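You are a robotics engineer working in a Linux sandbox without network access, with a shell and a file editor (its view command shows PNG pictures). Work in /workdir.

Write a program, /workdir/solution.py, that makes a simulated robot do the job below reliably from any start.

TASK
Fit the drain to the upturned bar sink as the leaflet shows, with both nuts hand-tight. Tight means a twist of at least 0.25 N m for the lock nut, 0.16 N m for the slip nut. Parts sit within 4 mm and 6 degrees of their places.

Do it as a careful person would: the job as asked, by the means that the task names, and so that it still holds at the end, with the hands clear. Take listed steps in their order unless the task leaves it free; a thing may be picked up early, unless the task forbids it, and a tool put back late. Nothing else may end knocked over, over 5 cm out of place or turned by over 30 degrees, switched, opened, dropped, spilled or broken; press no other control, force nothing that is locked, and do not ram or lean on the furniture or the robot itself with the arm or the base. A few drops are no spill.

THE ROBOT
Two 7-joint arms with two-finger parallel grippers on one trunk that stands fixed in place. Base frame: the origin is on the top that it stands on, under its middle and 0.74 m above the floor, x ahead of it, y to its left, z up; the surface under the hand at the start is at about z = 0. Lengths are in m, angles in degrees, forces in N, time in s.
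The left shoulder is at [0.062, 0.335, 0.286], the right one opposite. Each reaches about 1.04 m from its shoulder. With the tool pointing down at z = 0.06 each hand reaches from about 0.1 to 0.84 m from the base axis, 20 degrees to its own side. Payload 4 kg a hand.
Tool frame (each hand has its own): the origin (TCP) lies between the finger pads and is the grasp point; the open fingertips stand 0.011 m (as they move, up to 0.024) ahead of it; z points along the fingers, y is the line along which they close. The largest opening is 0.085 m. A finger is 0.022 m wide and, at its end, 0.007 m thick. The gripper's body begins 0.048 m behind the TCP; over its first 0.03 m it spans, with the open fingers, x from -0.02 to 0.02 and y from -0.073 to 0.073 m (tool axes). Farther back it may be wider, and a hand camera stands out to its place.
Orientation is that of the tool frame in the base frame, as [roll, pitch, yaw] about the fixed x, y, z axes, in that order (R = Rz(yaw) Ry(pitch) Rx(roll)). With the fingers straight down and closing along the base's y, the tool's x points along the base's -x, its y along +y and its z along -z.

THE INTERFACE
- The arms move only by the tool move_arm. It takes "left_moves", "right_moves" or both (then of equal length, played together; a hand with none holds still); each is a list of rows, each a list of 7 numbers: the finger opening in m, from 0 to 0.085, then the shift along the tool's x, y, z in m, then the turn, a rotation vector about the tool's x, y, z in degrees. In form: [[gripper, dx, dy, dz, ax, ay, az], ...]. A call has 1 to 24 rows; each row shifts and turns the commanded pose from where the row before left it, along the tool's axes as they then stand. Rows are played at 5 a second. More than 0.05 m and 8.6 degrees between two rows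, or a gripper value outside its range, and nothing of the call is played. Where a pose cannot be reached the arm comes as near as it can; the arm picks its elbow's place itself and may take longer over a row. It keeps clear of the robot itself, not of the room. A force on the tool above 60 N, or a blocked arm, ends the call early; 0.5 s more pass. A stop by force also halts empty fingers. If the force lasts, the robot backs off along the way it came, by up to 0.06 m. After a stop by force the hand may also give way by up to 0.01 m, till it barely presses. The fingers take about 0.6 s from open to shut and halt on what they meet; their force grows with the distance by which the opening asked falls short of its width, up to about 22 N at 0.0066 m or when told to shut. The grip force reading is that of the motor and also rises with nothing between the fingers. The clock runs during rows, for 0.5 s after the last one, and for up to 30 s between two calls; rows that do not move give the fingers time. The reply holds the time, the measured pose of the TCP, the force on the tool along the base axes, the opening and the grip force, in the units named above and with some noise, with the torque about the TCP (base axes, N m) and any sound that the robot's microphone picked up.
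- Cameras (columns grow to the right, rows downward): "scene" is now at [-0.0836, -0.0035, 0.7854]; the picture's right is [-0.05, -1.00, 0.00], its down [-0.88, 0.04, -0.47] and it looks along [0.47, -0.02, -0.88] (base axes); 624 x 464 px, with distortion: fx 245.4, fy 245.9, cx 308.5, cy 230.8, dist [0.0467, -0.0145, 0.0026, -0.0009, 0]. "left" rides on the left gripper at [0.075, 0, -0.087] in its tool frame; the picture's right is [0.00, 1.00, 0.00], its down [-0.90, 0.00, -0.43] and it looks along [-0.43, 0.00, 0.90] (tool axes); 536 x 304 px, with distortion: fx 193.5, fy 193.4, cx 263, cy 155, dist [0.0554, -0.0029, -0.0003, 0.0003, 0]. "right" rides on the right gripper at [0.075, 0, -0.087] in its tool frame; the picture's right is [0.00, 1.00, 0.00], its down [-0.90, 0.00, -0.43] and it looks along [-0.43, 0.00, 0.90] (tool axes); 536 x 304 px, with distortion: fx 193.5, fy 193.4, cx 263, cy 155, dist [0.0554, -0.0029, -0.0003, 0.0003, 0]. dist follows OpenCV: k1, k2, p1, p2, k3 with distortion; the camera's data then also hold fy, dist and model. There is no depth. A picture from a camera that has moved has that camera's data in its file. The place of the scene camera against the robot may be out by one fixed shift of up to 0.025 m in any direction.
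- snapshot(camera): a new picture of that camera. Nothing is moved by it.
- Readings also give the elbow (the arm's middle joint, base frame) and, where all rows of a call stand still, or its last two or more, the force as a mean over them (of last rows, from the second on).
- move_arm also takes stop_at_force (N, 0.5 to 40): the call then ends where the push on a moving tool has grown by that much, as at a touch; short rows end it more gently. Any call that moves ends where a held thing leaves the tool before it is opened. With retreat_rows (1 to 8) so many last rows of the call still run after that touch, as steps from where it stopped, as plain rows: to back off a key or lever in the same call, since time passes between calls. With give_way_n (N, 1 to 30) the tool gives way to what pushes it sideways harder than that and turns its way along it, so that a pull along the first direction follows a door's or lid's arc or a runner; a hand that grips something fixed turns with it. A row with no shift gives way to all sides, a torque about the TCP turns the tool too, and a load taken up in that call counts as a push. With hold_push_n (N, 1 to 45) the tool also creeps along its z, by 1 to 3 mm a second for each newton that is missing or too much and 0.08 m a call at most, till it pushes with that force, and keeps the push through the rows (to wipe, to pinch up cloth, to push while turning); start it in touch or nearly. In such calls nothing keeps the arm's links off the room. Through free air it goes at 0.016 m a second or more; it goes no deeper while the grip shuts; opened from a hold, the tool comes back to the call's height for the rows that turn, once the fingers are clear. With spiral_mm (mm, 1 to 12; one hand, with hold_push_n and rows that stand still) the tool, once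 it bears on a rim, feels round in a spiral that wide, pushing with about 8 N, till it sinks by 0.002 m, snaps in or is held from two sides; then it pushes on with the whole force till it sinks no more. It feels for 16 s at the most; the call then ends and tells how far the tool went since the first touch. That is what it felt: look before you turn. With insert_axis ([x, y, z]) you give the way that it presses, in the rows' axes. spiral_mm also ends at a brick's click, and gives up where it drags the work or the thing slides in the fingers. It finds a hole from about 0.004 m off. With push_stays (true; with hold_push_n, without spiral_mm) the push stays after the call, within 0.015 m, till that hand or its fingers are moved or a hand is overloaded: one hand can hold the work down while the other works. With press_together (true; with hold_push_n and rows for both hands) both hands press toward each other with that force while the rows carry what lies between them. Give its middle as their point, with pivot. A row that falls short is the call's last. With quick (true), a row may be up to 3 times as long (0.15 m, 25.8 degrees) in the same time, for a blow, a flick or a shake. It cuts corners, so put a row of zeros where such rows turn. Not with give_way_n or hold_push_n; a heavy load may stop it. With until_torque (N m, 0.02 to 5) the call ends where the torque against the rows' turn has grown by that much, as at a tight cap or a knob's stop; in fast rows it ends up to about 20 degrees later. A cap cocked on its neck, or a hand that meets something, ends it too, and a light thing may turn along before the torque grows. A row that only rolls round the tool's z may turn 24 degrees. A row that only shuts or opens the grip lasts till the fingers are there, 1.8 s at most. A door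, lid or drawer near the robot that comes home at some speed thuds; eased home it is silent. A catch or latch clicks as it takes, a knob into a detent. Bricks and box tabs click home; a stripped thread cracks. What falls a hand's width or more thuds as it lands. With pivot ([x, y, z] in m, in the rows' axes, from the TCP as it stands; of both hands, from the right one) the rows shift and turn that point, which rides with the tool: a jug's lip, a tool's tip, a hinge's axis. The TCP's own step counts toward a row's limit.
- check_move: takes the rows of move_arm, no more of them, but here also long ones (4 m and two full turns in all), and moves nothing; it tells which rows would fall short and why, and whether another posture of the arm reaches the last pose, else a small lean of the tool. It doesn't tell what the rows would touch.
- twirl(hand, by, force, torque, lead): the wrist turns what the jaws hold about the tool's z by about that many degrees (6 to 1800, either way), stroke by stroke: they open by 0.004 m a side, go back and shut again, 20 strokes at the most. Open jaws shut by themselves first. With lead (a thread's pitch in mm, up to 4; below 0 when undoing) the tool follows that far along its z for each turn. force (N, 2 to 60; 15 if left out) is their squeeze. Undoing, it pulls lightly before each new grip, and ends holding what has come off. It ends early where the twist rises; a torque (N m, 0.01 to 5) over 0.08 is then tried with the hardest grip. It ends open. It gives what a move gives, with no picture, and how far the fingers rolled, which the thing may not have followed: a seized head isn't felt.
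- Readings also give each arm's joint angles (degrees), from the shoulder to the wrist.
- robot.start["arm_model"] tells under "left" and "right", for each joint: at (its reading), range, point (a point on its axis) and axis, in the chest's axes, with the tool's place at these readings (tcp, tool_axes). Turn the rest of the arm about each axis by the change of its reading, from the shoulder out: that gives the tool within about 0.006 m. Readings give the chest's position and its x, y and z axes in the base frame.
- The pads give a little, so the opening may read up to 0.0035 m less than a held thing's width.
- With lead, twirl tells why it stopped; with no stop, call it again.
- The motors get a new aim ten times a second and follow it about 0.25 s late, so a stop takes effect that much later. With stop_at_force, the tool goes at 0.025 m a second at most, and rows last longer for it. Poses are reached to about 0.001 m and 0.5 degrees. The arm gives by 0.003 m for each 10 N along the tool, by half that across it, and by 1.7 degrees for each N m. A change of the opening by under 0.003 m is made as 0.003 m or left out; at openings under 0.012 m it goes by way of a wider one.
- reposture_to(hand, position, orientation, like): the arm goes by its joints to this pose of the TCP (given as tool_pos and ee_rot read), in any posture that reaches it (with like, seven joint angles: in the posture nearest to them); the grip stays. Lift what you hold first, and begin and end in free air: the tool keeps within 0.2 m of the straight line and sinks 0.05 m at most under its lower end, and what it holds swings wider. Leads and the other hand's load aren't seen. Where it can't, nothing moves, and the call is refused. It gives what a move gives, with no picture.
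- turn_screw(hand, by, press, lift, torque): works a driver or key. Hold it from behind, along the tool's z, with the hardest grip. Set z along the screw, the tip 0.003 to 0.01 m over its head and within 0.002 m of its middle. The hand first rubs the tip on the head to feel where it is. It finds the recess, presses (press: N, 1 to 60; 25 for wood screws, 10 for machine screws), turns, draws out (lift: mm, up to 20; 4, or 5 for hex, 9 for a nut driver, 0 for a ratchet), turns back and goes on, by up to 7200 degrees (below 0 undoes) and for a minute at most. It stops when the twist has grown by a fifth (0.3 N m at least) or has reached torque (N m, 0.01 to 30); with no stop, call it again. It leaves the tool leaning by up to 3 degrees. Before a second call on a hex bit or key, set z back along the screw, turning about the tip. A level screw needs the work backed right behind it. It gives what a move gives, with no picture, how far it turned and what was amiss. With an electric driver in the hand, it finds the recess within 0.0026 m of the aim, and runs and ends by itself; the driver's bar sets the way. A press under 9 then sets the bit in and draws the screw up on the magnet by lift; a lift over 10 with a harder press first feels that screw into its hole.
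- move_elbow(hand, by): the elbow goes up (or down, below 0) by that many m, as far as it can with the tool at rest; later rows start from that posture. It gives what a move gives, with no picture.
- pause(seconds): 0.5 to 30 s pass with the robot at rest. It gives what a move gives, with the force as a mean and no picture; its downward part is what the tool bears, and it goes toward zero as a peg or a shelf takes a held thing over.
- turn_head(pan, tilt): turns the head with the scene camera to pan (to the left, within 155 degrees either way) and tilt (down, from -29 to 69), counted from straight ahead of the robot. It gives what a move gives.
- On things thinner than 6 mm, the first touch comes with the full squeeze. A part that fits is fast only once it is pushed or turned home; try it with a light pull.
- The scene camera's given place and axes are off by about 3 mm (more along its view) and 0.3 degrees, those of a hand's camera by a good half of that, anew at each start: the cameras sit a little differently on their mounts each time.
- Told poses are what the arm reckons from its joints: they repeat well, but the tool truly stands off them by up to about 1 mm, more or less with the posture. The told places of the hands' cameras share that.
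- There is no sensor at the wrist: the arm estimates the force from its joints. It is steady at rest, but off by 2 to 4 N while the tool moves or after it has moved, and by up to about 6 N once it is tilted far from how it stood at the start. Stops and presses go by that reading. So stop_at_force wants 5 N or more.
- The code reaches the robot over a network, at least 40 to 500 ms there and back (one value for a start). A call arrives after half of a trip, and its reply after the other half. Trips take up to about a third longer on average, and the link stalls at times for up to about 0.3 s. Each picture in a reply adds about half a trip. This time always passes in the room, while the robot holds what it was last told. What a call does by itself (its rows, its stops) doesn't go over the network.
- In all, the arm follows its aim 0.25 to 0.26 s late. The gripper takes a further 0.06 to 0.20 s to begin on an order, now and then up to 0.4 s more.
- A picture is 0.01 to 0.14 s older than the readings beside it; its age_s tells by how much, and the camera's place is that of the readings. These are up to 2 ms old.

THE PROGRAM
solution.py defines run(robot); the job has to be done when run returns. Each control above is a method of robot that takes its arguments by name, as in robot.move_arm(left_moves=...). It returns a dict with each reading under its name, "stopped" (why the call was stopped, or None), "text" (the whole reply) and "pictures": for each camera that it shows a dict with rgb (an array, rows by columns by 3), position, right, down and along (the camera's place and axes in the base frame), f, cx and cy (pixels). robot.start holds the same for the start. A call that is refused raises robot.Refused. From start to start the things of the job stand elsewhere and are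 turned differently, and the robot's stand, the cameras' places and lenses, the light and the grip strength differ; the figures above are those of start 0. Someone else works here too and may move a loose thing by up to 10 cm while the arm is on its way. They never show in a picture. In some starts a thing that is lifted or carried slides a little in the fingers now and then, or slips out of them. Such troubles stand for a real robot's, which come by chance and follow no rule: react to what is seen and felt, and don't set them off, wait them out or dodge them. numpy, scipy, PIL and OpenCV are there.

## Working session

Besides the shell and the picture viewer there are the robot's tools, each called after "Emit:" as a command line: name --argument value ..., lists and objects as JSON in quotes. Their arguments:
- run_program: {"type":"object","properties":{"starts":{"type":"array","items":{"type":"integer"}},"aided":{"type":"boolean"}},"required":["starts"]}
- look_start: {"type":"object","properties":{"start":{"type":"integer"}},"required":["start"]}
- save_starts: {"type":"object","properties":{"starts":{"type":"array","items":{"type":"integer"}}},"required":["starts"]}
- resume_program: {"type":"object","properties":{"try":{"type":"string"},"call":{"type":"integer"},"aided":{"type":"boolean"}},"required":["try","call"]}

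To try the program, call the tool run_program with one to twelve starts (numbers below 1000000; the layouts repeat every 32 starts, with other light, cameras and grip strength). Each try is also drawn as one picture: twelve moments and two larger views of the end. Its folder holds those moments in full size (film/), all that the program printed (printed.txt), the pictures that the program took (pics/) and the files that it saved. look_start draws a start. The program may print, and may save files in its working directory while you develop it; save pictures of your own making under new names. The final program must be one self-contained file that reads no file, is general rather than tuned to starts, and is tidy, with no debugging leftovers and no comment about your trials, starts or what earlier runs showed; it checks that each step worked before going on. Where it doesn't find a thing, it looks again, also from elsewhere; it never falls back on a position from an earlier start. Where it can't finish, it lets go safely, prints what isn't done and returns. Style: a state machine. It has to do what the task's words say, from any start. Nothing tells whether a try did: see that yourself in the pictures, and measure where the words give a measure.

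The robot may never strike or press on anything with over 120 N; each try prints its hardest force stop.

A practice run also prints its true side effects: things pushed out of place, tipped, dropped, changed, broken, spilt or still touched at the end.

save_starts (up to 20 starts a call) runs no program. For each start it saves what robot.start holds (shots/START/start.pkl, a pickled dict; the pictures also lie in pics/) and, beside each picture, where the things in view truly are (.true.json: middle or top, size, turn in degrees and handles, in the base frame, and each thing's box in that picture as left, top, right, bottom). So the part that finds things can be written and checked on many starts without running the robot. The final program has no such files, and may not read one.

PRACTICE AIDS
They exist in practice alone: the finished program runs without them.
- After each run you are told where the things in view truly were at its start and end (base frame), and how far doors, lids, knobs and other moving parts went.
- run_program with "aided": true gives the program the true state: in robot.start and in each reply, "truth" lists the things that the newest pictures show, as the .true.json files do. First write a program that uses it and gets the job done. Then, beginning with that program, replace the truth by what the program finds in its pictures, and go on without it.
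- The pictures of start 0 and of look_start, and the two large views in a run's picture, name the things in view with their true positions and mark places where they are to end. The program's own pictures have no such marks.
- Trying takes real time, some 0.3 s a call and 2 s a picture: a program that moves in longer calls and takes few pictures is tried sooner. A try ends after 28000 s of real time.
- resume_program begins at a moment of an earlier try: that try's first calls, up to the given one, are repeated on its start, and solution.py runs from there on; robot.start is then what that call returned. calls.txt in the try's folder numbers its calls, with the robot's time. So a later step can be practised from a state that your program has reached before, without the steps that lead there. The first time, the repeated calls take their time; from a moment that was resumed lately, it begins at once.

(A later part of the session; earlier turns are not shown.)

```bash
cd /workdir && cat src/c_vision.py src/d_room.py
```

```text
# ---------------------------------------------------------------------------- pictures

TABLE_COLOUR = np.array([1.25, 1.0, 0.74], np.float32)     # where grey has equal channels


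class Picture:
    """A colour-balanced picture and its camera. mount corrects the camera's told place."""

    def __init__(self, data, mount, hand=None, opening=None):
        self.told = Pose(np.array(data["position"], float),
                         np.column_stack([data[k] for k in ("right", "down", "along")]))
        self.focal = np.array([data["f"], data.get("fy", data["f"])])
        self.middle = np.array([data["cx"], data["cy"]])
        self.lens = np.array(data.get("dist", np.zeros(5)), float)
        self.hand, self.opening = hand, opening
        self.remount(mount)
        self.size = np.array(data["rgb"].shape[1::-1])
        self.cover = np.zeros(data["rgb"].shape[:2], np.uint8)      # 1 gripper, 2 border
        if hand is not None:
            for block in gripper_blocks(opening):
                corners = self.pixels(hand.outward(block), clip=False).round().astype(np.int32)
                cv2.fillConvexPoly(self.cover, cv2.convexHull(corners), 1)
            self.cover = cv2.dilate(self.cover, np.ones((5, 5), np.uint8))
        self.cover = np.pad(self.cover[3:-3, 3:-3], 3, constant_values=2)
        self.balance(data["rgb"].astype(np.float32) + 1)
        self.slopes = {}

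    def remount(self, mount):
        self.camera = self.told.carrying(Pose(mount[:3], turn(mount[3:])))

    def balance(self, rgb):
        """Scale the colours by the table's, and note where the bare table shows."""
        soft = cv2.blur(rgb, (3, 3))
        red, blue = np.log(soft[..., 0] / soft[..., 1]), np.log(soft[..., 2] / soft[..., 1])
        brown = (red > 0.1) & (red < 0.45) & (blue < -0.15) & (blue > -0.55) & (soft[..., 1] > 45)
        table = np.median(soft[brown], axis=0) if brown.mean() > 0.02 else 115 * TABLE_COLOUR
        self.colour = rgb * (TABLE_COLOUR / table)
        self.table = ((np.abs(red - np.log(table[0] / table[1])) < 0.075)
                      & (np.abs(blue - np.log(table[2] / table[1])) < 0.12)
                      & (np.abs(np.log(soft[..., 1] / table[1])) < 0.45))

    def pixels(self, points, clip=True):
        local = self.camera.inward(points)
        depth = np.maximum(local[..., 2], 1e-3)
        x, y = local[..., 0] / depth, local[..., 1] / depth
        r2 = np.minimum(x * x + y * y, 3.0)
        k1, k2, p1, p2, k3 = self.lens
        scale = 1 + r2 * (k1 + r2 * (k2 + r2 * k3)) + 2 * (p1 * y + p2 * x) * (r2 < 3)
        uv = np.stack([x * scale + p2 * r2, y * scale + p1 * r2], -1) * self.focal + self.middle
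        return np.clip(uv, 0, self.size - 1) if clip else uv

    def at(self, image, uv):
        index = (uv + 0.5).astype(np.intp)
        return image[index[..., 1], index[..., 0]]

    def sees(self, points, uv=None):
        """Which points are in the picture and not behind the gripper."""
        cover = self.at(self.cover, self.pixels(points) if uv is None else uv)
        if self.hand is None:
            return cover == 0
        between_jaws = np.abs((points - self.hand.p) @ self.hand.R[:, 1]) < self.opening / 2
        return cover <= between_jaws

    def shows_table(self, points):
        """Whether bare table shows where these points would be."""
        return np.mean(self.sees(points) & self.at(self.table, self.pixels(points))) > 0.8

    def bare(self, strict):
        """Where the table shows in whole patches; with strict, not printed card of its colour."""
        bare, size = self.table & (self.cover == 0), 5
        if strict:
            shade = cv2.GaussianBlur(np.log(self.colour[..., 1]), (0, 0), 1.0)
            bare &= np.hypot(*np.gradient(shade)) < 0.06
            size = 11 if self.hand is None else 25
        return cv2.morphologyEx(bare.astype(np.uint8), cv2.MORPH_OPEN, np.ones((size, size), np.uint8)) > 0

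    def ground(self, z, step):
        """Points on the level z, one for each step x step pixels."""
        uv = np.mgrid[2:self.size[0] - 2:step, 2:self.size[1] - 2:step].reshape(2, -1).T
        uv = uv[self.at(self.cover, uv) == 0]
        matrix = np.array([[self.focal[0], 0, self.middle[0]], [0, self.focal[1], self.middle[1]],
                           [0, 0, 1]])
        flat = cv2.undistortPoints(uv[:, None].astype(float), matrix, self.lens)[:, 0]
        rays = np.column_stack([flat, np.ones(len(flat))]) @ self.camera.R.T
        rays = rays[unit(rays)[:, 2] < -0.3]
        return self.camera.p + rays * ((z - self.camera.p[2]) / rays[:, 2:])

    def tinted(self, tint):
        return self.colour @ np.array(TINTS[tint][0], np.float32)

    def slope(self, tint):
        """Per pixel, the way in which the tint falls off: a vector of length 0 to 1."""
        if tint not in self.slopes:
            field = cv2.GaussianBlur(np.maximum(self.tinted(tint), TINTS[tint][1]), (0, 0), 0.8)
            fall = -np.dstack(np.gradient(field)[::-1])
            weak = 0.05 if tint in ("bright", "dark", "light") else 0.02
            self.slopes[tint] = fall / np.hypot(length(fall), weak)[..., None]
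        return self.slopes[tint]

    def trace(self, outline, pose):
        """An outline's pixels, and its normals toward the weaker tint."""
        uv, along, across = (self.pixels(pose.outward(outline.points + 1e-4 * step), clip=False)
                             for step in (0, outline.tangents, outline.falls))
        normals = unit(along - uv) @ np.array([[0.0, 1.0], [-1.0, 0.0]])
        return uv, normals * np.sign(np.sum(normals * (across - uv), axis=1))[:, None]

    def amid_table(self, outline, pose):
        """Whether bare table shows along most of an outline."""
        uv, normals = self.trace(outline.only(outline.free & self.sees(pose.outward(outline.points))), pose)
        return self.at(self.table, np.clip(uv + 4 * normals, 0, self.size - 1)).sum() > 0.6 * len(uv)

    def match(self, outline, pose, shifts=np.zeros((1, 3)), either=False):
        """How well the outline lies on edges, from 0 to 1, for each shift of the pose.

        With either, a border against the background may be darker or brighter."""
        if len(outline.points) < 8:
            return np.zeros(len(shifts))
        points = pose.outward(outline.points) + shifts[:, None]
        uv, normals = self.pixels(points), self.trace(outline, pose)[1]
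        agree = np.zeros(uv.shape[:2])
        for name, own in ((outline.tint, outline.free), ("light", ~outline.free)):
            agree[:, own] = np.sum(self.at(self.slope(name), uv[:, own]) * normals[own], axis=-1)
        agree = np.where(outline.free & either, np.abs(agree), agree)
        seen = self.sees(points, uv)
        return np.sum(agree * seen, axis=1) / np.maximum(seen.sum(axis=1), 0.5 * len(normals))

    def edges(self, outline, pose, reach, either=False):
        """The edges within reach pixels of an outline: model points, pixels and normals."""
        outline = outline.only(self.sees(pose.outward(outline.points)))
        uv, normals = self.trace(outline, pose)
        steps = np.arange(-reach - 1, reach + 1.1, 0.5)
        line = uv[:, None] + steps[:, None] * normals[:, None]
        values = np.where(outline.free[:, None], *(
            ndimage.map_coordinates(cv2.GaussianBlur(self.tinted(name), (0, 0), 0.6),
                                    [line[..., 1], line[..., 0]], order=1)
            for name in (outline.tint, "light")))
        fall, steps = values[:, :-2] - values[:, 2:], steps[1:-1]
        fall = np.where((outline.free & either)[:, None], np.abs(fall), fall)
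        peaks = (fall[:, 1:-1] >= fall[:, :-2]) & (fall[:, 1:-1] > fall[:, 2:]) & (fall[:, 1:-1] > 0.025)
        merit = peaks * np.sqrt(np.abs(fall[:, 1:-1])) / (1 + (steps[1:-1] / reach) ** 2)
        best, found = merit.argmax(axis=1) + 1, peaks.any(axis=1)
        before, top, after = (fall[np.arange(len(uv)), best + k] for k in (-1, 0, 1))
        offset = steps[best] + 0.25 * (before - after) / np.minimum(before - 2 * top + after, -1e-9)
        return outline.points[found], (uv + offset[:, None] * normals)[found], normals[found]


def solve(misses, x, spread):
    """Robust least squares on misses in pixels, with a prior of that spread about zero."""
    for _ in range(4):
        miss = misses(x)
        slopes = np.column_stack([(misses(x + step) - miss) * 100 for step in np.diag(spread / 100)])
        weighted = slopes.T / (1 + (miss / 0.6) ** 2)
        x = x - spread * np.linalg.solve(weighted @ slopes + 2 * np.eye(len(x)),
                                         weighted @ miss + 2 * x / spread)
    return x


def edge_misses(picture, pose, edges):
    points, uv, normals = edges
    return np.sum((picture.pixels(pose.outward(points), clip=False) - uv) * normals, axis=1)


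def nudged(pose, x, axes=np.eye(3), pivot=np.zeros(3)):
    """The pose shifted by x[:3] and turned by x[3:] along axes, about a point of its own."""
    R = turn(axes @ x[3:]) @ pose.R
    return Pose(pose.outward(pivot) + axes @ x[:3] - R @ pivot, R)


def fit(picture, outline_at, guess, spread, axes=np.eye(3), pivot=np.zeros(3), either=False):
    """Draw a pose onto the edges in a picture. Gives its match and the pose."""
    x, spread, pose = np.zeros(6), np.maximum(spread, 1e-6), guess
    for reach in (3, 2, 1.5):
        edges = picture.edges(outline_at(pose), pose, reach, either)
        x = solve(lambda x: edge_misses(picture, nudged(guess, x, axes, pivot), edges), x, spread)
        pose = nudged(guess, x, axes, pivot)
    return picture.match(outline_at(pose), pose, either=either)[0], pose


def fit_part(picture, part, guess, spread, others=(), axes=np.eye(3), either=False):
    return fit(picture, lambda pose: part_outline(part, pose, picture.camera.p, others, 0.002),
               guess, spread, axes, part.height / 2 * UP, either)


def misfit(picture, part, pose):
    """The mean distance of a part's outline from the edges, in pixels: a finer test than a match."""
    outline = part_outline(part, pose, picture.camera.p, (), 0.002)
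    misses = np.abs(edge_misses(picture, pose, picture.edges(outline, pose, 3)))
    return 2 - np.sum(np.maximum(2 - misses, 0)) / max(picture.sees(pose.outward(outline.points)).sum(), 1)


def fit_sink(picture, guess, others=()):
    return fit(picture, lambda pose: pad_outline(pose, picture.camera.p, others), guess,
               (0.03, 0.03, 0, 0, 0, 10))


def search_sink(picture):
    """Where in a picture the sink's top is most likely to be."""
    cell, half = 0.004, 28
    x, y = np.mgrid[-0.2:1.0:cell, -0.8:0.8:cell]
    level = np.dstack([x, y, np.full_like(x, SINK_TOP)])
    uv = picture.pixels(level).astype(np.float32)
    flat = cv2.remap(np.minimum(picture.tinted("bright"), 1.6), uv[..., 0], uv[..., 1],
                     cv2.INTER_LINEAR)
    flat[~picture.sees(level)] = 1.0
    offsets = np.dstack(np.mgrid[-half:half + 1, -half:half + 1]) * cell
    best = (-np.inf, None)
    for yaw in range(0, 180, 5):
        out, along = np.abs(offsets @ heading(yaw)[:2]), np.abs(offsets @ heading(yaw + 90)[:2])
        pads = (out > PAD_SPAN[0]) & (out < PAD_SPAN[1]) & (along < PAD_HALF)
        steel = ~pads & (np.maximum(out, along) < 0.108) & (length(offsets) > 0.06)
        dark, bright, square = (cv2.filter2D(image, -1, (mask / mask.sum()).astype(np.float32))
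                                for image, mask in ((flat, pads), (flat, steel), (flat ** 2, steel)))
        merit = bright - dark - np.sqrt(np.maximum(square - bright ** 2, 0))
        peak = np.unravel_index(merit.argmax(), merit.shape)
        if merit[peak] > best[0]:
            best = (merit[peak], Pose(level[peak], turn(yaw * UP)))
    return best[1]


def lying(part, middle, axis):
    """The pose of a part with this axis that rests on the level of middle, below that point."""
    R = frame_along(axis)
    rise = np.max(-(part.profile[:, 1] - part.height / 2) * axis[2]
                  + part.profile[:, 0] * length(axis[:2]))
    return Pose(middle + rise * UP - part.height / 2 * axis, R)


def search_part(picture, part, axis, spots):
    """The best few of the spots for a part that rests there with this axis: match and pose."""
    if not len(spots):
        return []
    either = spots[0, 2] >= SINK_TOP - 0.001
    tiles = (picture.pixels(spots) // 64) @ [1, 100]
    merit = np.zeros(len(spots))
    for tile in np.unique(tiles):
        here = np.flatnonzero(tiles == tile)
        middle = spots[here].mean(axis=0)
        pose = lying(part, middle, axis)
        outline = part_outline(part, pose, picture.camera.p, (), part.radius / 4.5)
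        merit[here] = picture.match(outline, pose, spots[here] - middle, either)
    poses = []
    while len(poses) < 6 and merit.max() > 0.28:
        best = spots[merit.argmax()]
        poses.append((merit.max(), lying(part, best, axis)))
        merit[length(spots - best) < 0.015] = 0
    return poses


# ---------------------------------------------------------------------------- the room

def rod(start, end, radius):
    """A cylinder, as foot, axis, length and radius, that covers both ends."""
    axis = unit(end - start)
    return start - radius * axis, axis, length(end - start) + 2 * radius, radius


def cylinders(part, pose):
    """Cylinders that together cover a part."""
    found = []
    for (r0, z0, _), (r1, z1, _) in zip(part.profile, part.profile[1:]):
        pieces = 0 if z1 <= z0 else 1 if r0 == r1 else 3
        for k in range(pieces):
            radius = max(r0 + (r1 - r0) * k / pieces, part.width / 2)
            found.append((pose.outward((z0 + (z1 - z0) * k / pieces) * UP), pose.axis,
                          (z1 - z0) / pieces, radius))
    return found


def cylinder_gap(points, foot, axis, extent, radius):
    offset = points - foot
    along = offset @ axis
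    aside = np.sqrt(np.maximum(np.sum(offset * offset, axis=-1) - along ** 2, 0))
    return np.hypot(np.maximum(aside - radius, 0), np.maximum(np.maximum(-along, along - extent), 0))


def excess(value, scale):
    return (np.maximum(value, 0) / scale) ** 2


class Room:
    """What is known to stand where, and where the pictures have shown free space."""
    CELL = 0.0125
    CORNER = np.array([-0.5, -1.0])
    LEVELS = np.array([0.0, 0.04, 0.09, 0.14, 0.20, 0.30])
    SINKAGE = 0.004     # fingertips may come this much nearer to what a part lies on

    def __init__(self, shoulders, pan):
        self.shoulders, self.pan = shoulders, pan
        self.sink = None
        self.fitted = {}        # part on the outlet: height of its foot
        self.loose = {}         # other part: its pose
        self.last_seen = {}     # part: where to begin looking for it
        self.lifted = set()     # parts that may have fallen onto the sink
        self.cells = np.pad(np.dstack(np.mgrid[:128, :160]) * self.CELL + self.CORNER,
                            ((0, 0), (0, 0), (0, 1)))
        self.free = np.zeros((len(self.LEVELS) - 1, 128, 160), bool)
        self.bounds = self.leeway = None

    def on_outlet(self, z):
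        return Pose(np.array([*self.sink.p[:2], z]), np.eye(3))

    def stack(self, without=None):
        return [(part, self.on_outlet(z)) for part, z in {OUTLET: SINK_TOP, **self.fitted}.items()
                if part is not without]

    def stack_top(self):
        return max(pose.p[2] + part.height for part, pose in self.stack())

    def on_drain(self, part, pose):
        """Whether a loose part is round the outlet or on it."""
        return length((pose.outward(part.height / 2 * UP) - self.sink.p)[:2]) < 0.02 + part.radius

    def beside_sink(self, points):
        """How far points lie outside the bowl's wall; negative within it."""
        half = np.interp(points[..., 2], (0, SINK_TOP), SINK_HALF)[..., None]
        over = np.abs(self.sink.inward(points)[..., :2]) - half + 0.04
        return length(np.maximum(over, 0)) - 0.04

    def ground(self, point):
        """The level of the sink, its rim or the table below a point."""
        beside = self.beside_sink(point)
        return SINK_TOP if beside < 0 < point[2] - 0.1 else RIM_TOP if beside < RIM_WIDTH else 0.0

    def depth_within(self, points, without=None):
        """How deep points would be within the sink or the drain; the drain's mouth is open."""
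        z, stack = points[:, 2], self.stack(without)
        girth = np.max([part.radius_at(z - pose.p[2]) for part, pose in stack], axis=0)
        in_drain = np.minimum(girth - length((points - self.sink.p)[:, :2]),
                              max(pose.p[2] + part.height for part, pose in stack) - 0.008 - z)
        return np.maximum(in_drain, np.minimum(-self.beside_sink(points), SINK_TOP - z))

    def behind_sink(self, points, eye):
        rays = eye - points
        return np.any([(self.beside_sink(points + rays * ((z - points[:, 2:]) / rays[:, 2:])) < 0)
                       & (points[:, 2] < z - 0.01) for z in (0.04, 0.08, SINK_TOP)], axis=0)

    def screens(self, part):
        """The things that may hide a part, or be mistaken for it."""
        return self.stack(without=part) + [(other, pose) for other, pose in self.loose.items()
                                           if other is not part and other in (SHELL, TAILPIECE)]

    def trunk(self):
        ahead = heading(self.pan)
        return [(np.zeros(3), UP, 0.09, 0.052),
                rod(0.045 * ahead + 0.1 * UP, -0.085 * ahead + 0.1 * UP, 0.028),
                rod(0.1 * UP, -0.17 * ahead + 0.78 * UP, 0.024)]

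    def gaps(self, points, without=None, extra=()):
        """The distances of points from the sink and from each other solid thing."""
        solids = [self.trunk(), [c for item in self.stack(without) for c in cylinders(*item)]]
        solids += [[(shoulder * [1, 1, 0], UP, 0.34, 0.048)] for shoulder in self.shoulders]
        solids += [cylinders(part, pose) for part, pose in self.loose.items() if part is not without]
        solids += [list(extra)] if extra else []
        above = points[..., 2] - SINK_TOP + self.SINKAGE
        return np.array([np.hypot(np.maximum(self.beside_sink(points), 0), np.maximum(above, 0))]
                        + [np.min([cylinder_gap(points, *c) for c in solid], axis=0)
                           for solid in solids])

    def note(self, picture):
        """Whatever lies between a camera and bare table is free, and so is the air above it."""
        for level, z in enumerate(self.LEVELS[:-1]):
            uv = picture.pixels(self.cells + z * UP)
            self.free[level:] |= picture.at(picture.bare(strict=z < 0.08), uv)
        patches = ndimage.label(ndimage.binary_opening(self.free[0], np.ones((3, 3))))[0]
        areas = np.bincount(patches.ravel()) * (np.arange(patches.max() + 1) > 0)
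        table = self.cells[areas[patches] > 0.2 * areas.max()]
        around = [shoulder + circle(0.15, 0) for shoulder in self.shoulders]
        self.bounds = ConvexHull(np.vstack([table] + around)[:, :2]).equations
        known = self.beside_sink(self.cells) < 0.035
        for place, radius in ([(s, 0.07) for s in self.shoulders] + [(np.zeros(3), 0.12)]
                              + [(pose.p, part.radius + 0.025) for part, pose in self.loose.items()]):
            known |= length((self.cells - place)[..., :2]) < radius
        known |= self.inside(self.cells) < 0
        self.leeway = np.array([ndimage.distance_transform_edt(free | known) * self.CELL
                                for free in self.free])

    def inside(self, points):
        """How far points lie within the table's edge, beyond which there may be a wall."""
        return -np.max(points[..., :2] @ self.bounds[:, :2].T + self.bounds[:, 2], axis=-1)

    def clearings(self, near):
        """Spots of bare table with room all round, nearest first."""
        roomy = ndimage.distance_transform_edt(self.free[0]) * self.CELL > 0.075
        spots = self.cells[::3, ::3][roomy[::3, ::3]]
        spots = spots[(self.gaps(spots).min(axis=0) > 0.09) & (self.inside(spots) > 0.12)]
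        return spots[np.argsort(length(spots - near))]

    def unknown(self, points, radii):
        """On each level, how near each set of balls comes to what is not known to be free."""
        cell = np.clip(np.round((points[..., :2] - self.CORNER) / self.CELL).astype(int), 0,
                       np.array(self.free.shape[1:]) - 1)
        level = np.searchsorted(self.LEVELS[1:], points[..., 2] - radii)
        return np.array([np.where(level == k, leeway[cell[..., 0], cell[..., 1]] - radii, 1.0).min(axis=-1)
                         for k, leeway in enumerate(self.leeway)]).clip(min=0)
```

```bash
cd /workdir && cat src/f_eyes.py; sed -n 290,328p src/g_job.py
```

```text
# ---------------------------------------------------------------------------- finding things

LEVEL = np.eye(3)[:2]
SPOKES = np.arange(0, 360, 10)          # bearings from the middle of a ring
CLOSE_MATCH, FAR_MATCH = 0.6, 0.4       # least match in a hand's picture and in the scene's


def locate_sink(room, picture, held=()):
    """Update the sink's pose from a picture. Tells whether its pads show there."""
    others = room.stack() + list(held) if room.sink else []
    for guess in (room.sink, None):
        if guess is None:
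            guess, others = search_sink(picture), list(held)
        shifts = grid(0.036, 0.0015, LEVEL)
        merit = picture.match(pad_outline(guess, picture.camera.p, others), guess, shifts)
        match, pose = fit_sink(picture, guess.moved(shifts[merit.argmax()]), others)
        if match > 0.65:
            room.sink = pose
            return True
    return False


def calibrate(room, views):
    """The mount's error that makes the pads in (picture, edges) from several sides agree."""
    def misses(x):
        sink = nudged(room.sink, np.array([x[6], x[7], 0, 0, 0, x[8]]))
        for picture, _ in views:
            picture.remount(x[:6])
        return np.concatenate([edge_misses(picture, sink, edges) for picture, edges in views])

    x = solve(misses, np.zeros(9), np.array([0.002, 0.002, 0.003, 0.2, 0.2, 0.2, 0.02, 0.02, 5]))
    room.sink = nudged(room.sink, np.array([x[6], x[7], 0, 0, 0, x[8]]))
    return x[:6]


def supports(room, picture, part, near, reach, fallen, propped):
    """Sets of spots in a picture on which a part might rest."""
    levels = [0.0] + [REST_TOP] * (part in RINGS or propped)
    if fallen and part in room.lifted and picture.hand is not None:
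        levels += list(np.arange(SINK_TOP, room.stack_top() + 0.01, 0.02 if propped else 1))
    for z in levels:
        spots = picture.ground(z, 3 if propped else 2)
        if near is not None:
            spots = spots[length((spots - near)[:, :2]) < reach]
        from_outlet = length((spots - room.sink.p)[:, :2])
        if z > SINK_TOP:
            yield spots[from_outlet < 0.03 + part.radius / 2]
        elif z == SINK_TOP:
            yield spots[room.beside_sink(spots) < 0]
        else:
            keep = (room.beside_sink(spots) > 0) & (length(spots[:, :2]) > 0.05)
            for other, pose in room.loose.items():
                if other in PARTS[:PARTS.index(part)]:
                    keep &= length((spots - pose.p)[:, :2]) > other.radius
            yield spots[keep & (room.inside(spots) > -0.1)]


def postures(part):
    """Sets of axes with which a part might rest, whether it is then propped up, and a handicap."""
    yield [UP], False, 0.0
    if part in (WASHER, TAILPIECE, SLIP_NUT, SHELL):
        yield [-UP], False, 0.03
    if part in ROLLING:
        yield [turn(ROLLING[part] * heading(a)) @ UP for a in range(0, 360, 15)], False, 0.03
    for tilt in (0, 12, 25, 40, 56, 72) if part in RINGS + (SHELL,) else (0, 18, 40, 65, 90):
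        axes = [turn(tilt * heading(a)) @ UP for a in range(0, 360 if tilt else 1, 30)]
        yield axes, True, 0.03 if part in RINGS else 0.06


def plausible(room, picture, part, pose, slack):
    """Whether a part could have this pose: it is not within anything, and most of it shows."""
    points, eye = pose.outward(part.cloud), picture.camera.p
    if room.depth_within(points, without=part).max() > slack:
        return False
    shows = picture.sees(points) & ~room.behind_sink(points, eye)
    for other, at in room.screens(part):
        shows &= cast(other, at.inward(eye), (points - eye) @ at.R)[0] > 1
    if shows.mean() < 0.55:
        return False
    face = shows & (cast(part, pose.inward(eye), (points - eye) @ pose.R)[1] > 0.5)
    colour = picture.at(picture.colour, picture.pixels(points[face])).sum(axis=0) / max(face.sum(), 1)
    if part.tint == "bright" and colour[2] < 0.72 * colour[1]:      # brass, not steel
        return False
    if part is TAILPIECE:       # the dark pads have much the same outline
        return colour[2] > 0.87
    outline = part_outline(part, pose, eye, (), part.radius / 8)
    if part is SHELL and on_side(pose) and pose.axis[2] < 0.2:      # a plain shape, that much else has
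        return picture.amid_table(outline, pose)
    return len(outline.points) > 55


def doubtful(pose):
    """Whether a sighting needs a second one: the sink's edges mislead, and so do odd postures."""
    return on_sink(pose) or abs(pose.axis[2]) < 0.97


def must_lie_flat(picture, part, pose):
    """Whether a part is nearly level, with bare table all round and so nothing to prop it up."""
    around = pose.outward(part.height / 2 * UP) * [1, 1, 0] + circle(part.radius + 0.02, 0, 24)
    return part not in RINGS and abs(pose.axis[2]) > 0.85 and picture.shows_table(around)


def flipped(part, pose):
    return pose.carrying(Pose(part.height * UP, turn([180, 0, 0])))


def grounded(room, picture, part, pose):
    """A low pose, slid along the line of sight till it rests on the table or on the sink's rim."""
    points = pose.outward(part.cloud)
    foot = points[points[:, 2] < points[:, 2].min() + 0.001].mean(axis=0)
    ray = picture.camera.p - foot
    return pose.moved(ray * (room.ground(foot) - foot[2]) / ray[2]) if foot[2] < RIM_TOP + 0.002 else pose


def sharpened(room, picture, part, guess):
    """The pose close to a tilted guess, and on the same level, that matches best."""
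    shifts, level = grid(0.0045, 0.0015, LEVEL), guess.outward(part.cloud)[:, 2].min()
    for step in (0.16, 0.08):
        foot, tries = np.array([*guess.outward(part.height / 2 * UP)[:2], level]), []
        for axis in unit(np.vstack([UP, circle(step, 1, 6)])) @ guess.R.T:
            pose = lying(part, foot, axis)
            outline = part_outline(part, pose, picture.camera.p, room.screens(part), part.radius / 6)
            merit = picture.match(outline, pose, shifts, on_sink(pose))
            tries.append((merit.max(), pose.moved(shifts[merit.argmax()])))
        guess = max(tries, key=rating)[1]
    return guess


def fit_resting(room, picture, part, guess):
    """Fit a part near a guess; unless it is clearly propped up, it rests as in the guess."""
    def fit_near(start, spread=(0.01, 0.01, 0, 0, 0, 8)):
        return fit_part(picture, part, grounded(room, picture, part, start), spread,
                        room.screens(part), either=on_sink(guess))

    match, pose = fit_near(guess)
    if picture.hand is None:
        return match, pose
    if part is WASHER or (part is TAILPIECE and on_side(pose)):      # much alike either way round
        other = fit_near(flipped(part, pose))
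        if misfit(picture, part, other[1]) < misfit(picture, part, pose) - 0.1:
            match, pose = other
    for _ in range(0 if must_lie_flat(picture, part, pose) else 3):
        better, loose = fit_near(pose, (0.005, 0.005, 0.005, 8, 8, 8))
        if better < match + (0.02 if 0.05 < abs(pose.axis[2]) < 0.995 else 0.08):
            break
        match, pose = better, loose
    return match, flipped(part, pose) if part in RINGS + (LOCK_NUT,) and pose.axis[2] < 0 else pose


def sight(room, picture, part, near=None, reach=0.15, thorough=False, shun=()):
    """The pose of a part in a picture, or None."""
    match, pose = best_match(room, picture, part, near, reach, thorough, shun)
    return pose if match > (FAR_MATCH if picture.hand is None else CLOSE_MATCH) else None


def best_match(room, picture, part, near=None, reach=0.15, thorough=False, shun=(), witness=None):
    """What looks most like a part, as match and pose. A thorough search tries odd postures too.

    A doubtful pose must also show in the witness picture."""
    best, sure = (0.0, None), False
    for axes, propped, handicap in itertools.islice(postures(part), None if thorough else 1):
        if propped and sure:
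            break
        guesses = []
        for spots in supports(room, picture, part, near, reach, thorough, propped):
            for place in shun:
                spots = spots[length((spots - place)[:, :2]) > 0.035]
            for axis in axes:
                guesses += search_part(picture, part, axis, spots)
        guesses = (guess for _, guess in sorted(guesses, key=rating, reverse=True)
                   if plausible(room, picture, part, guess, 0.012)
                   and not (propped and must_lie_flat(picture, part, guess)))
        for guess in itertools.islice(guesses, 4):
            if propped or (part is SHELL and on_side(guess)):
                guess = sharpened(room, picture, part, guess)
            match, pose = fit_resting(room, picture, part, guess)
            if match - handicap < best[0] or not plausible(room, picture, part, pose, 0.005):
                continue
            if not (witness and doubtful(pose)) or fit_resting(room, witness, part, pose)[0] > CLOSE_MATCH:
                best = (match - handicap, pose)
        sure = not propped and best[0] > (0.95 if part in RINGS else 0.78)
    return best


def fit_held(picture, part, held):
    """Where a held part now is in the tool frame: as it was, unless it has clearly slid.

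    A part between the jaws can only sink and pitch; a ring, pinched by its wall, can do more."""
    hand, ring, starts = picture.hand, part in RINGS, []
    axes, before = attitude(hand.yaw), hand.carrying(held)
    unmoved, _ = fit_part(picture, part, before, (5e-4, 5e-4, 5e-4, 0, 1, 0), (), axes, True)
    slides = np.array([(x, 0, z) for x in range(-10 * ring, 10 * ring + 1, 2)
                       for z in range(-2, 13)]) @ axes.T / 1000
    for pitch, droop in itertools.product((0, -7, 7, -14, 14, -22, 22), (0, -8, 8) if ring else [0]):
        guess = nudged(before, np.array([0, 0, 0, droop, pitch, 0]), axes, (part.grip + 0.004) * UP)
        outline = part_outline(part, guess, picture.camera.p)
        merit = picture.match(outline, guess, slides, True) - 0.004 * abs(pitch)
        starts.append((merit.max(), guess.moved(slides[merit.argmax()])))
    spread = (0.003, 0.002, 0.003, 5, 5, 0) if ring else (7e-4, 5e-4, 0.002, 0, 3, 0)
    match, pose = fit_part(picture, part, max(starts, key=rating)[1], spread, (), axes, True)
    return pose.seen_from(hand) if match > max(unmoved + (0.06 if ring else 0.15), 0.55) else held


def fit_seated(room, picture, part):
    """The pose of a part at its place on the outlet, square or cocked; None if it is not there."""
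    seat, others = room.on_outlet(part.seat), room.stack(without=part)
    square, _ = fit_part(picture, part, seat, (4e-4, 4e-4, 0.001, 0, 0, 0), others, either=True)
    if part in NUTS:        # turning squares a nut up
        return seat if square > (0.35 if part is LOCK_NUT else 0.55) else None
    guesses = [lying(part, seat.p, axis) for axis in [UP, *unit(circle(0.18, 1, 6))]]
    match, pose = max((fit_part(picture, part, guess, (0.003, 0.003, 0.003, 6, 6, 0), others,
                                either=True) for guess in guesses), key=rating)
    if match > max(square + (0.04 if part in RINGS else 0.12), CLOSE_MATCH) and not seated(room, part, pose):
        return pose
    return seat if square > 0.55 else None


def seated(room, part, pose):
    return (angle_between(pose.axis, UP) < 5 and pose.p[2] < part.seat + 0.003
            and length((pose.p - room.sink.p)[:2]) < 0.0035 and pose.p[2] > part.seat - 0.005)


def footing(picture, ring):
    """For each of SPOKES, a cost for what the fingers would meet if they pinched the ring there.

    Edges beside the wall tell of uneven ground; on the rest, the place is between the ribs."""
    x, y = np.mgrid[-0.08:0.08:0.001, -0.08:0.08:0.001]
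    level = ring.p + np.dstack([x, y, 0 * x]) @ tipped_to(ring.axis).T
    uv = picture.pixels(level).astype(np.float32)
    flat = cv2.remap(np.log(picture.tinted("light")), uv[..., 0], uv[..., 1], cv2.INTER_LINEAR)
    along_x, along_y = np.gradient(cv2.GaussianBlur(flat, (0, 0), 1.0))
    slopes = np.where(picture.sees(level), along_x + 1j * along_y, 0)
    costs = []
    for spoke in SPOKES:
        place = (x + 1j * y) * np.exp(-1j * np.radians(spoke))
        lanes = (np.abs(np.abs(place.real - WALL) - 0.018) < 0.007) & (np.abs(place.imag) < 0.016)
        costs.append(np.mean(np.abs(slopes[lanes]) ** 2) / 0.03 ** 2)
    if abs(ring.p[2] - REST_TOP) < 0.004 and angle_between(ring.axis, UP) < 5:
        ribs = np.degrees(np.angle(np.sum(slopes[np.hypot(x, y) < 0.038] ** 2))) / 2 + 90
        return np.array(costs) / 10 + np.minimum(excess(np.abs(wrap(2 * (SPOKES - ribs))) / 2, 9), 16)
    return np.array(costs)


                if over_sink:
                    locate_sink(room, picture)
                if self.spot(picture, target, 0.22):
                    return self.fetch
        print(f"The {part.name} is nowhere to be seen.")
        if part in self.missed:
            return self.finish
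        self.missed.add(part)
        self.ghosts.clear()
        return self.check

    def note_found(self, picture, pose):
        room = self.room
        room.loose = {part: at for part, at in room.loose.items() if length(at.p - pose.p) > 0.025}
        room.loose[self.part], room.last_seen[self.part] = pose, pose.p
        self.witness = picture
        if self.part in RINGS and picture.opening > 0.06:
            self.footings = footing(picture, pose)

    def look_again(self, picture, sure, enough):
        """The present part's pose from closer by, or None. A match under sure starts a search."""
        part, before = self.part, self.room.loose[self.part]
        match, pose = fit_resting(self.room, picture, part, before)
        if match < sure:
            better, other = self.search(picture, before.p, 0.15, self.witness)
            if better > max(match + 0.05, CLOSE_MATCH):
                match, pose = better, other
        if match < enough:
            self.ghosts.append((part, before.p))
            return None
        self.note_found(picture, pose)
        return pose

    def hidden(self, hand):
        """Whether the sink hides the present part from the camera of a hand at this pose."""
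        points = self.room.loose[self.part].outward(self.part.cloud[::5])
        return self.room.behind_sink(points, hand.outward(CAMERA)).mean() > 0.3

    def grasps(self, opening):
```

```bash
cd /workdir && grep -n -i "twirl" runs/048_start33/dev.txt | cut -c1-400 | tail -8; cat dev/z_dev.py | head -140
```

```text
108:     >> 188 twirl ['fingers rolled: 360.0', 'strokes: 3']
111:     >> 193 twirl ['fingers rolled: 360.0', 'strokes: 3']
114:     >> 198 twirl ['fingers rolled: 360.0', 'strokes: 3']
117:     >> 204 twirl ['fingers rolled: 360.0', 'strokes: 3']
120:     >> 209 twirl ['fingers rolled: 1.0', 'strokes: 2', 'stopped: the twist at the wrist rose to the torque asked for']


# ======== development harness
import pickle, time, traceback
_print = print
def print(*a, **k):
    with open('dev.txt', 'a') as f: _print(*a, file=f, **k)
DEV = dict(truth={}, n=0, job=None, log=[], state='')
_call = Link.call
def call(self, control, **a):
    r = _call(self, control, **a)
    DEV['n'] += 1
    if control == 'snapshot':
        DEV['truth'] = {t['name'].replace('flanged ', ''): t for t in r.get('truth', [])}
    elif control != 'check_move':
        ex = [l for l in r['text'].split('\n') if not l.startswith(('clock','left_','right_','chest','head pan','taken','left joints','right joints'))]
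        if ex: print('     >>', DEV['n'], control, [e[:110] for e in ex])
    elif 'fall short' in r['text']:
        print('     >> check', r['text'][-150:].replace('\n', ' '))
    return r
Link.call = call
_pinit = Picture.__init__
def pinit(self, data, mount, hand=None, opening=None):
    _pinit(self, data, mount, hand, opening)
    job = DEV['job']; self.truth = DEV['truth']
    ok, jpg = cv2.imencode('.png', data['rgb'])
    d = {k: v for k, v in data.items() if k != 'rgb'}
    rec = dict(n=DEV['n'], state=DEV['state'], data=d, png=jpg, mount=mount, hand=None if hand is None else (hand.p, hand.R), opening=opening, truth=self.truth,
               part=job.undone[0].name if job.undone else None, arm=job.arm.name, load=bool(job.arm.load), held=None if job.arm.held is None else (job.arm.held.p, job.arm.held.R),
               sink=None if job.room.sink is None else (job.room.sink.p, job.room.sink.R), fitted={p.name: z for p, z in job.room.fitted.items()})
    with open('log.pkl', 'ab') as f: pickle.dump(rec, f)
Picture.__init__ = pinit
def mm(v): return np.round(np.asarray(v) * 1000, 1).tolist()
def err(part, pose, picture):
    t = picture.truth.get(part.name)
    s = 'at %s tilt %.0f' % (mm(pose.p), angle_between(pose.axis, UP))
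    if t: s += ' err %s (true tilt %s)' % (mm(pose.outward(part.height / 2 * UP) - t['centre']), t['tilt'])
    return s
def hook(name, show):
    f = globals()[name]
    def g(*a, **k):
        r = f(*a, **k); s = show(r, *a, **k)
        if s: print('   ', DEV['n'], name, s)
        return r
    globals()[name] = g
def _sink(r, room, picture, held=()):
    t = picture.truth.get('bar sink')
    return '%s %s yaw %.1f' % (r, mm(room.sink.p[:2]) if room.sink else None, bearing(room.sink.R[:, 0]) if room.sink else 0) + (' err %s' % mm(room.sink.p[:2] - t['centre'][:2]) if t and r else '')
hook('locate_sink', _sink)
hook('calibrate', lambda r, room, v: '%d views %s %s sink %s' % (len(v), mm(r[:3]), np.round(r[3:], 2), mm(room.sink.p[:2])))
def _best(r, room, picture, part, near=None, reach=0, thorough=False, shun=(), witness=None):
    m, pose = r; mine = part is DEV['job'].part
    t = picture.truth.get(part.name)
    good = pose is not None and t and length(pose.outward(part.height / 2 * UP) - t['centre']) < (0.01 if picture.hand is not None else 0.04)
    if not mine and (m < (0.6 if picture.hand is not None else 0.4) or good or not picture.truth): return
    return '%s e%d %.2f %s' % (part.name + ' W' * bool(witness), 1 + 2 * thorough, m, err(part, pose, picture) if pose else (t and (t['centre'], t['tilt'])))
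hook('best_match', _best)
_again = Job.look_again
def again(self, picture, sure, enough):
    m, p = fit_resting(self.room, picture, self.part, self.room.loose[self.part])
    print('   ', DEV['n'], 'again %.2f' % m, err(self.part, p, picture))
    return _again(self, picture, sure, enough)
Job.look_again = again
def _held(r, picture, part, held):
    pose = picture.hand.carrying(r)
    return 'kept ' + err(part, pose, picture) if r is held else 'SLIDE %s %.1f  %s' % (mm(r.p - held.p), angle_between(r.axis, held.axis), err(part, pose, picture))
hook('fit_held', _held)
def _seat(r, room, picture, part):
    t = picture.truth.get(part.name)
    return '%s %s' % (part.name, r and '%s tilt %.0f' % (mm(r.p - room.on_outlet(part.seat).p), angle_between(r.axis, UP))) + (' true %s %s tilt %s yaw %s' % (t['centre'], t['foot_top_z'], t['tilt'], t['yaw']) if t else '')
hook('fit_seated', _seat)
def method(cls, name, show):
    f = getattr(cls, name)
    def g(self, *a, **k):
        r = f(self, *a, **k); print('   ', DEV['n'], self.name, name, show(self, r, *a, **k)); return r
    setattr(cls, name, g)
method(Arm, 'travel', lambda s, r, *a, **k: '%s yaw %.0f lean %.0f q %s' % (np.round(r.p, 3), wrap(r.yaw), r.lean, np.round(s.reading('joint angles')).astype(int).tolist()))
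method(Arm, 'feel_toward', lambda s, r, goal, *a, **k: '%s left %s F %s' % (r, mm(goal.p - s.pose.p), s.reading('wrist_force')) + (' foot %.4f' % s.pose.outward(s.held.p)[2] if s.load else ''))
method(Arm, 'grasp', lambda s, r, *a: 'opening %.4f force %s held %s slant %.0f' % (s.opening, s.reading('grasp_force'), mm(s.held.p), s.slant))
method(Arm, 'stroke', lambda s, r, *a: '%.0f %s opening %.4f Mz %s F %s q %s' % (r[0], r[1], s.opening, s.reading('moment')[2], s.reading('wrist_force'), np.round(s.joints[4:]).astype(int).tolist()))
def state(name):
    f = getattr(Job, name)
    def g(self):
        DEV['state'] = name
        print('== %s [%s] call %d t=%.0f' % (name, self.undone[0].name if self.undone else '', DEV['n'], self.link.readings['clock']))
        return f(self)
    setattr(Job, name, g)
for n in 'survey find pick set_aside place check fetch press_ring tighten_lock_nut tighten_slip_nut confirm recover finish give_up'.split():
    if hasattr(Job, n): state(n)
def run(robot):
    job = DEV['job'] = Job(robot)
    try:
        if 'dev_main' in globals(): dev_main(job)
        else: job.run()
    except Exception:
        print(traceback.format_exc()[-1500:]); _print(traceback.format_exc()[-600:])
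    _print(*[l[:90] for l in open('dev.txt').read().split('\n') if l.startswith(('Setback', 'The ', 'Not done', 'RES'))][-14:], sep='\n')
ALL = {}
def true_gaps(arm, pose):
    corners = gripper_blocks(arm.jaws_width())
    if arm.load: corners += [arm.held.outward(circle(r, z)) for r, z, _ in arm.load.profile[1::2]]
    balls = np.vstack([np.pad(np.vstack(corners), ((0, 0), (0, 1))), HAND_BALLS])
    w = pose.outward(-WRIST * UP); e = arm.elbows(w)
    P = np.vstack([pose.outward(balls[:, :3]), np.linspace(e, w, 5)]); r = np.append(balls[:, 3], [0.045] * 5)
    out = {}
    for name, t in ALL.items():
        q = (P - t['centre']) @ turn(t['yaw'] * UP); h = np.array(t['size']) / 2
        if name == 'drain leaflet':
            d = np.stack([np.abs(q[:, 0]) - h[0], (np.abs(q[:, 1]) - h[1] * (1 - P[:, 2] / 0.265)) * 0.94, P[:, 2] - 0.265], 1)
        elif name == 'sink clip carton' or (name in ('tailpiece', 'lock shell') and DEV['job'].undone and name != DEV['job'].part.name and name not in [p.name for p in DEV['job'].room.fitted] and t['centre'][2] < 0.06):
            d = np.abs(q) - h
        else: continue
        out[name] = np.min(length(np.maximum(d, 0)) - r)
    return out
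_follow = Arm.follow
def follow(self, poses, *a, **k):
    ALL.update(DEV['truth']); worst = {}
    for a0, b0 in zip([self.aim] + poses, poses):
        for s in (0.5, 1):
            for name, g in true_gaps(self, a0.toward(b0, s)).items():
                if g < worst.get(name, (0.02 if name[0] in 'ds' else 0.006,))[0]: worst[name] = (round(g, 3), np.round(b0.p, 3).tolist())
    if worst: print('   ## NEAR', DEV['n'], self.name, DEV['state'], worst)
    return _follow(self, poses, *a, **k)
Arm.follow = follow
```

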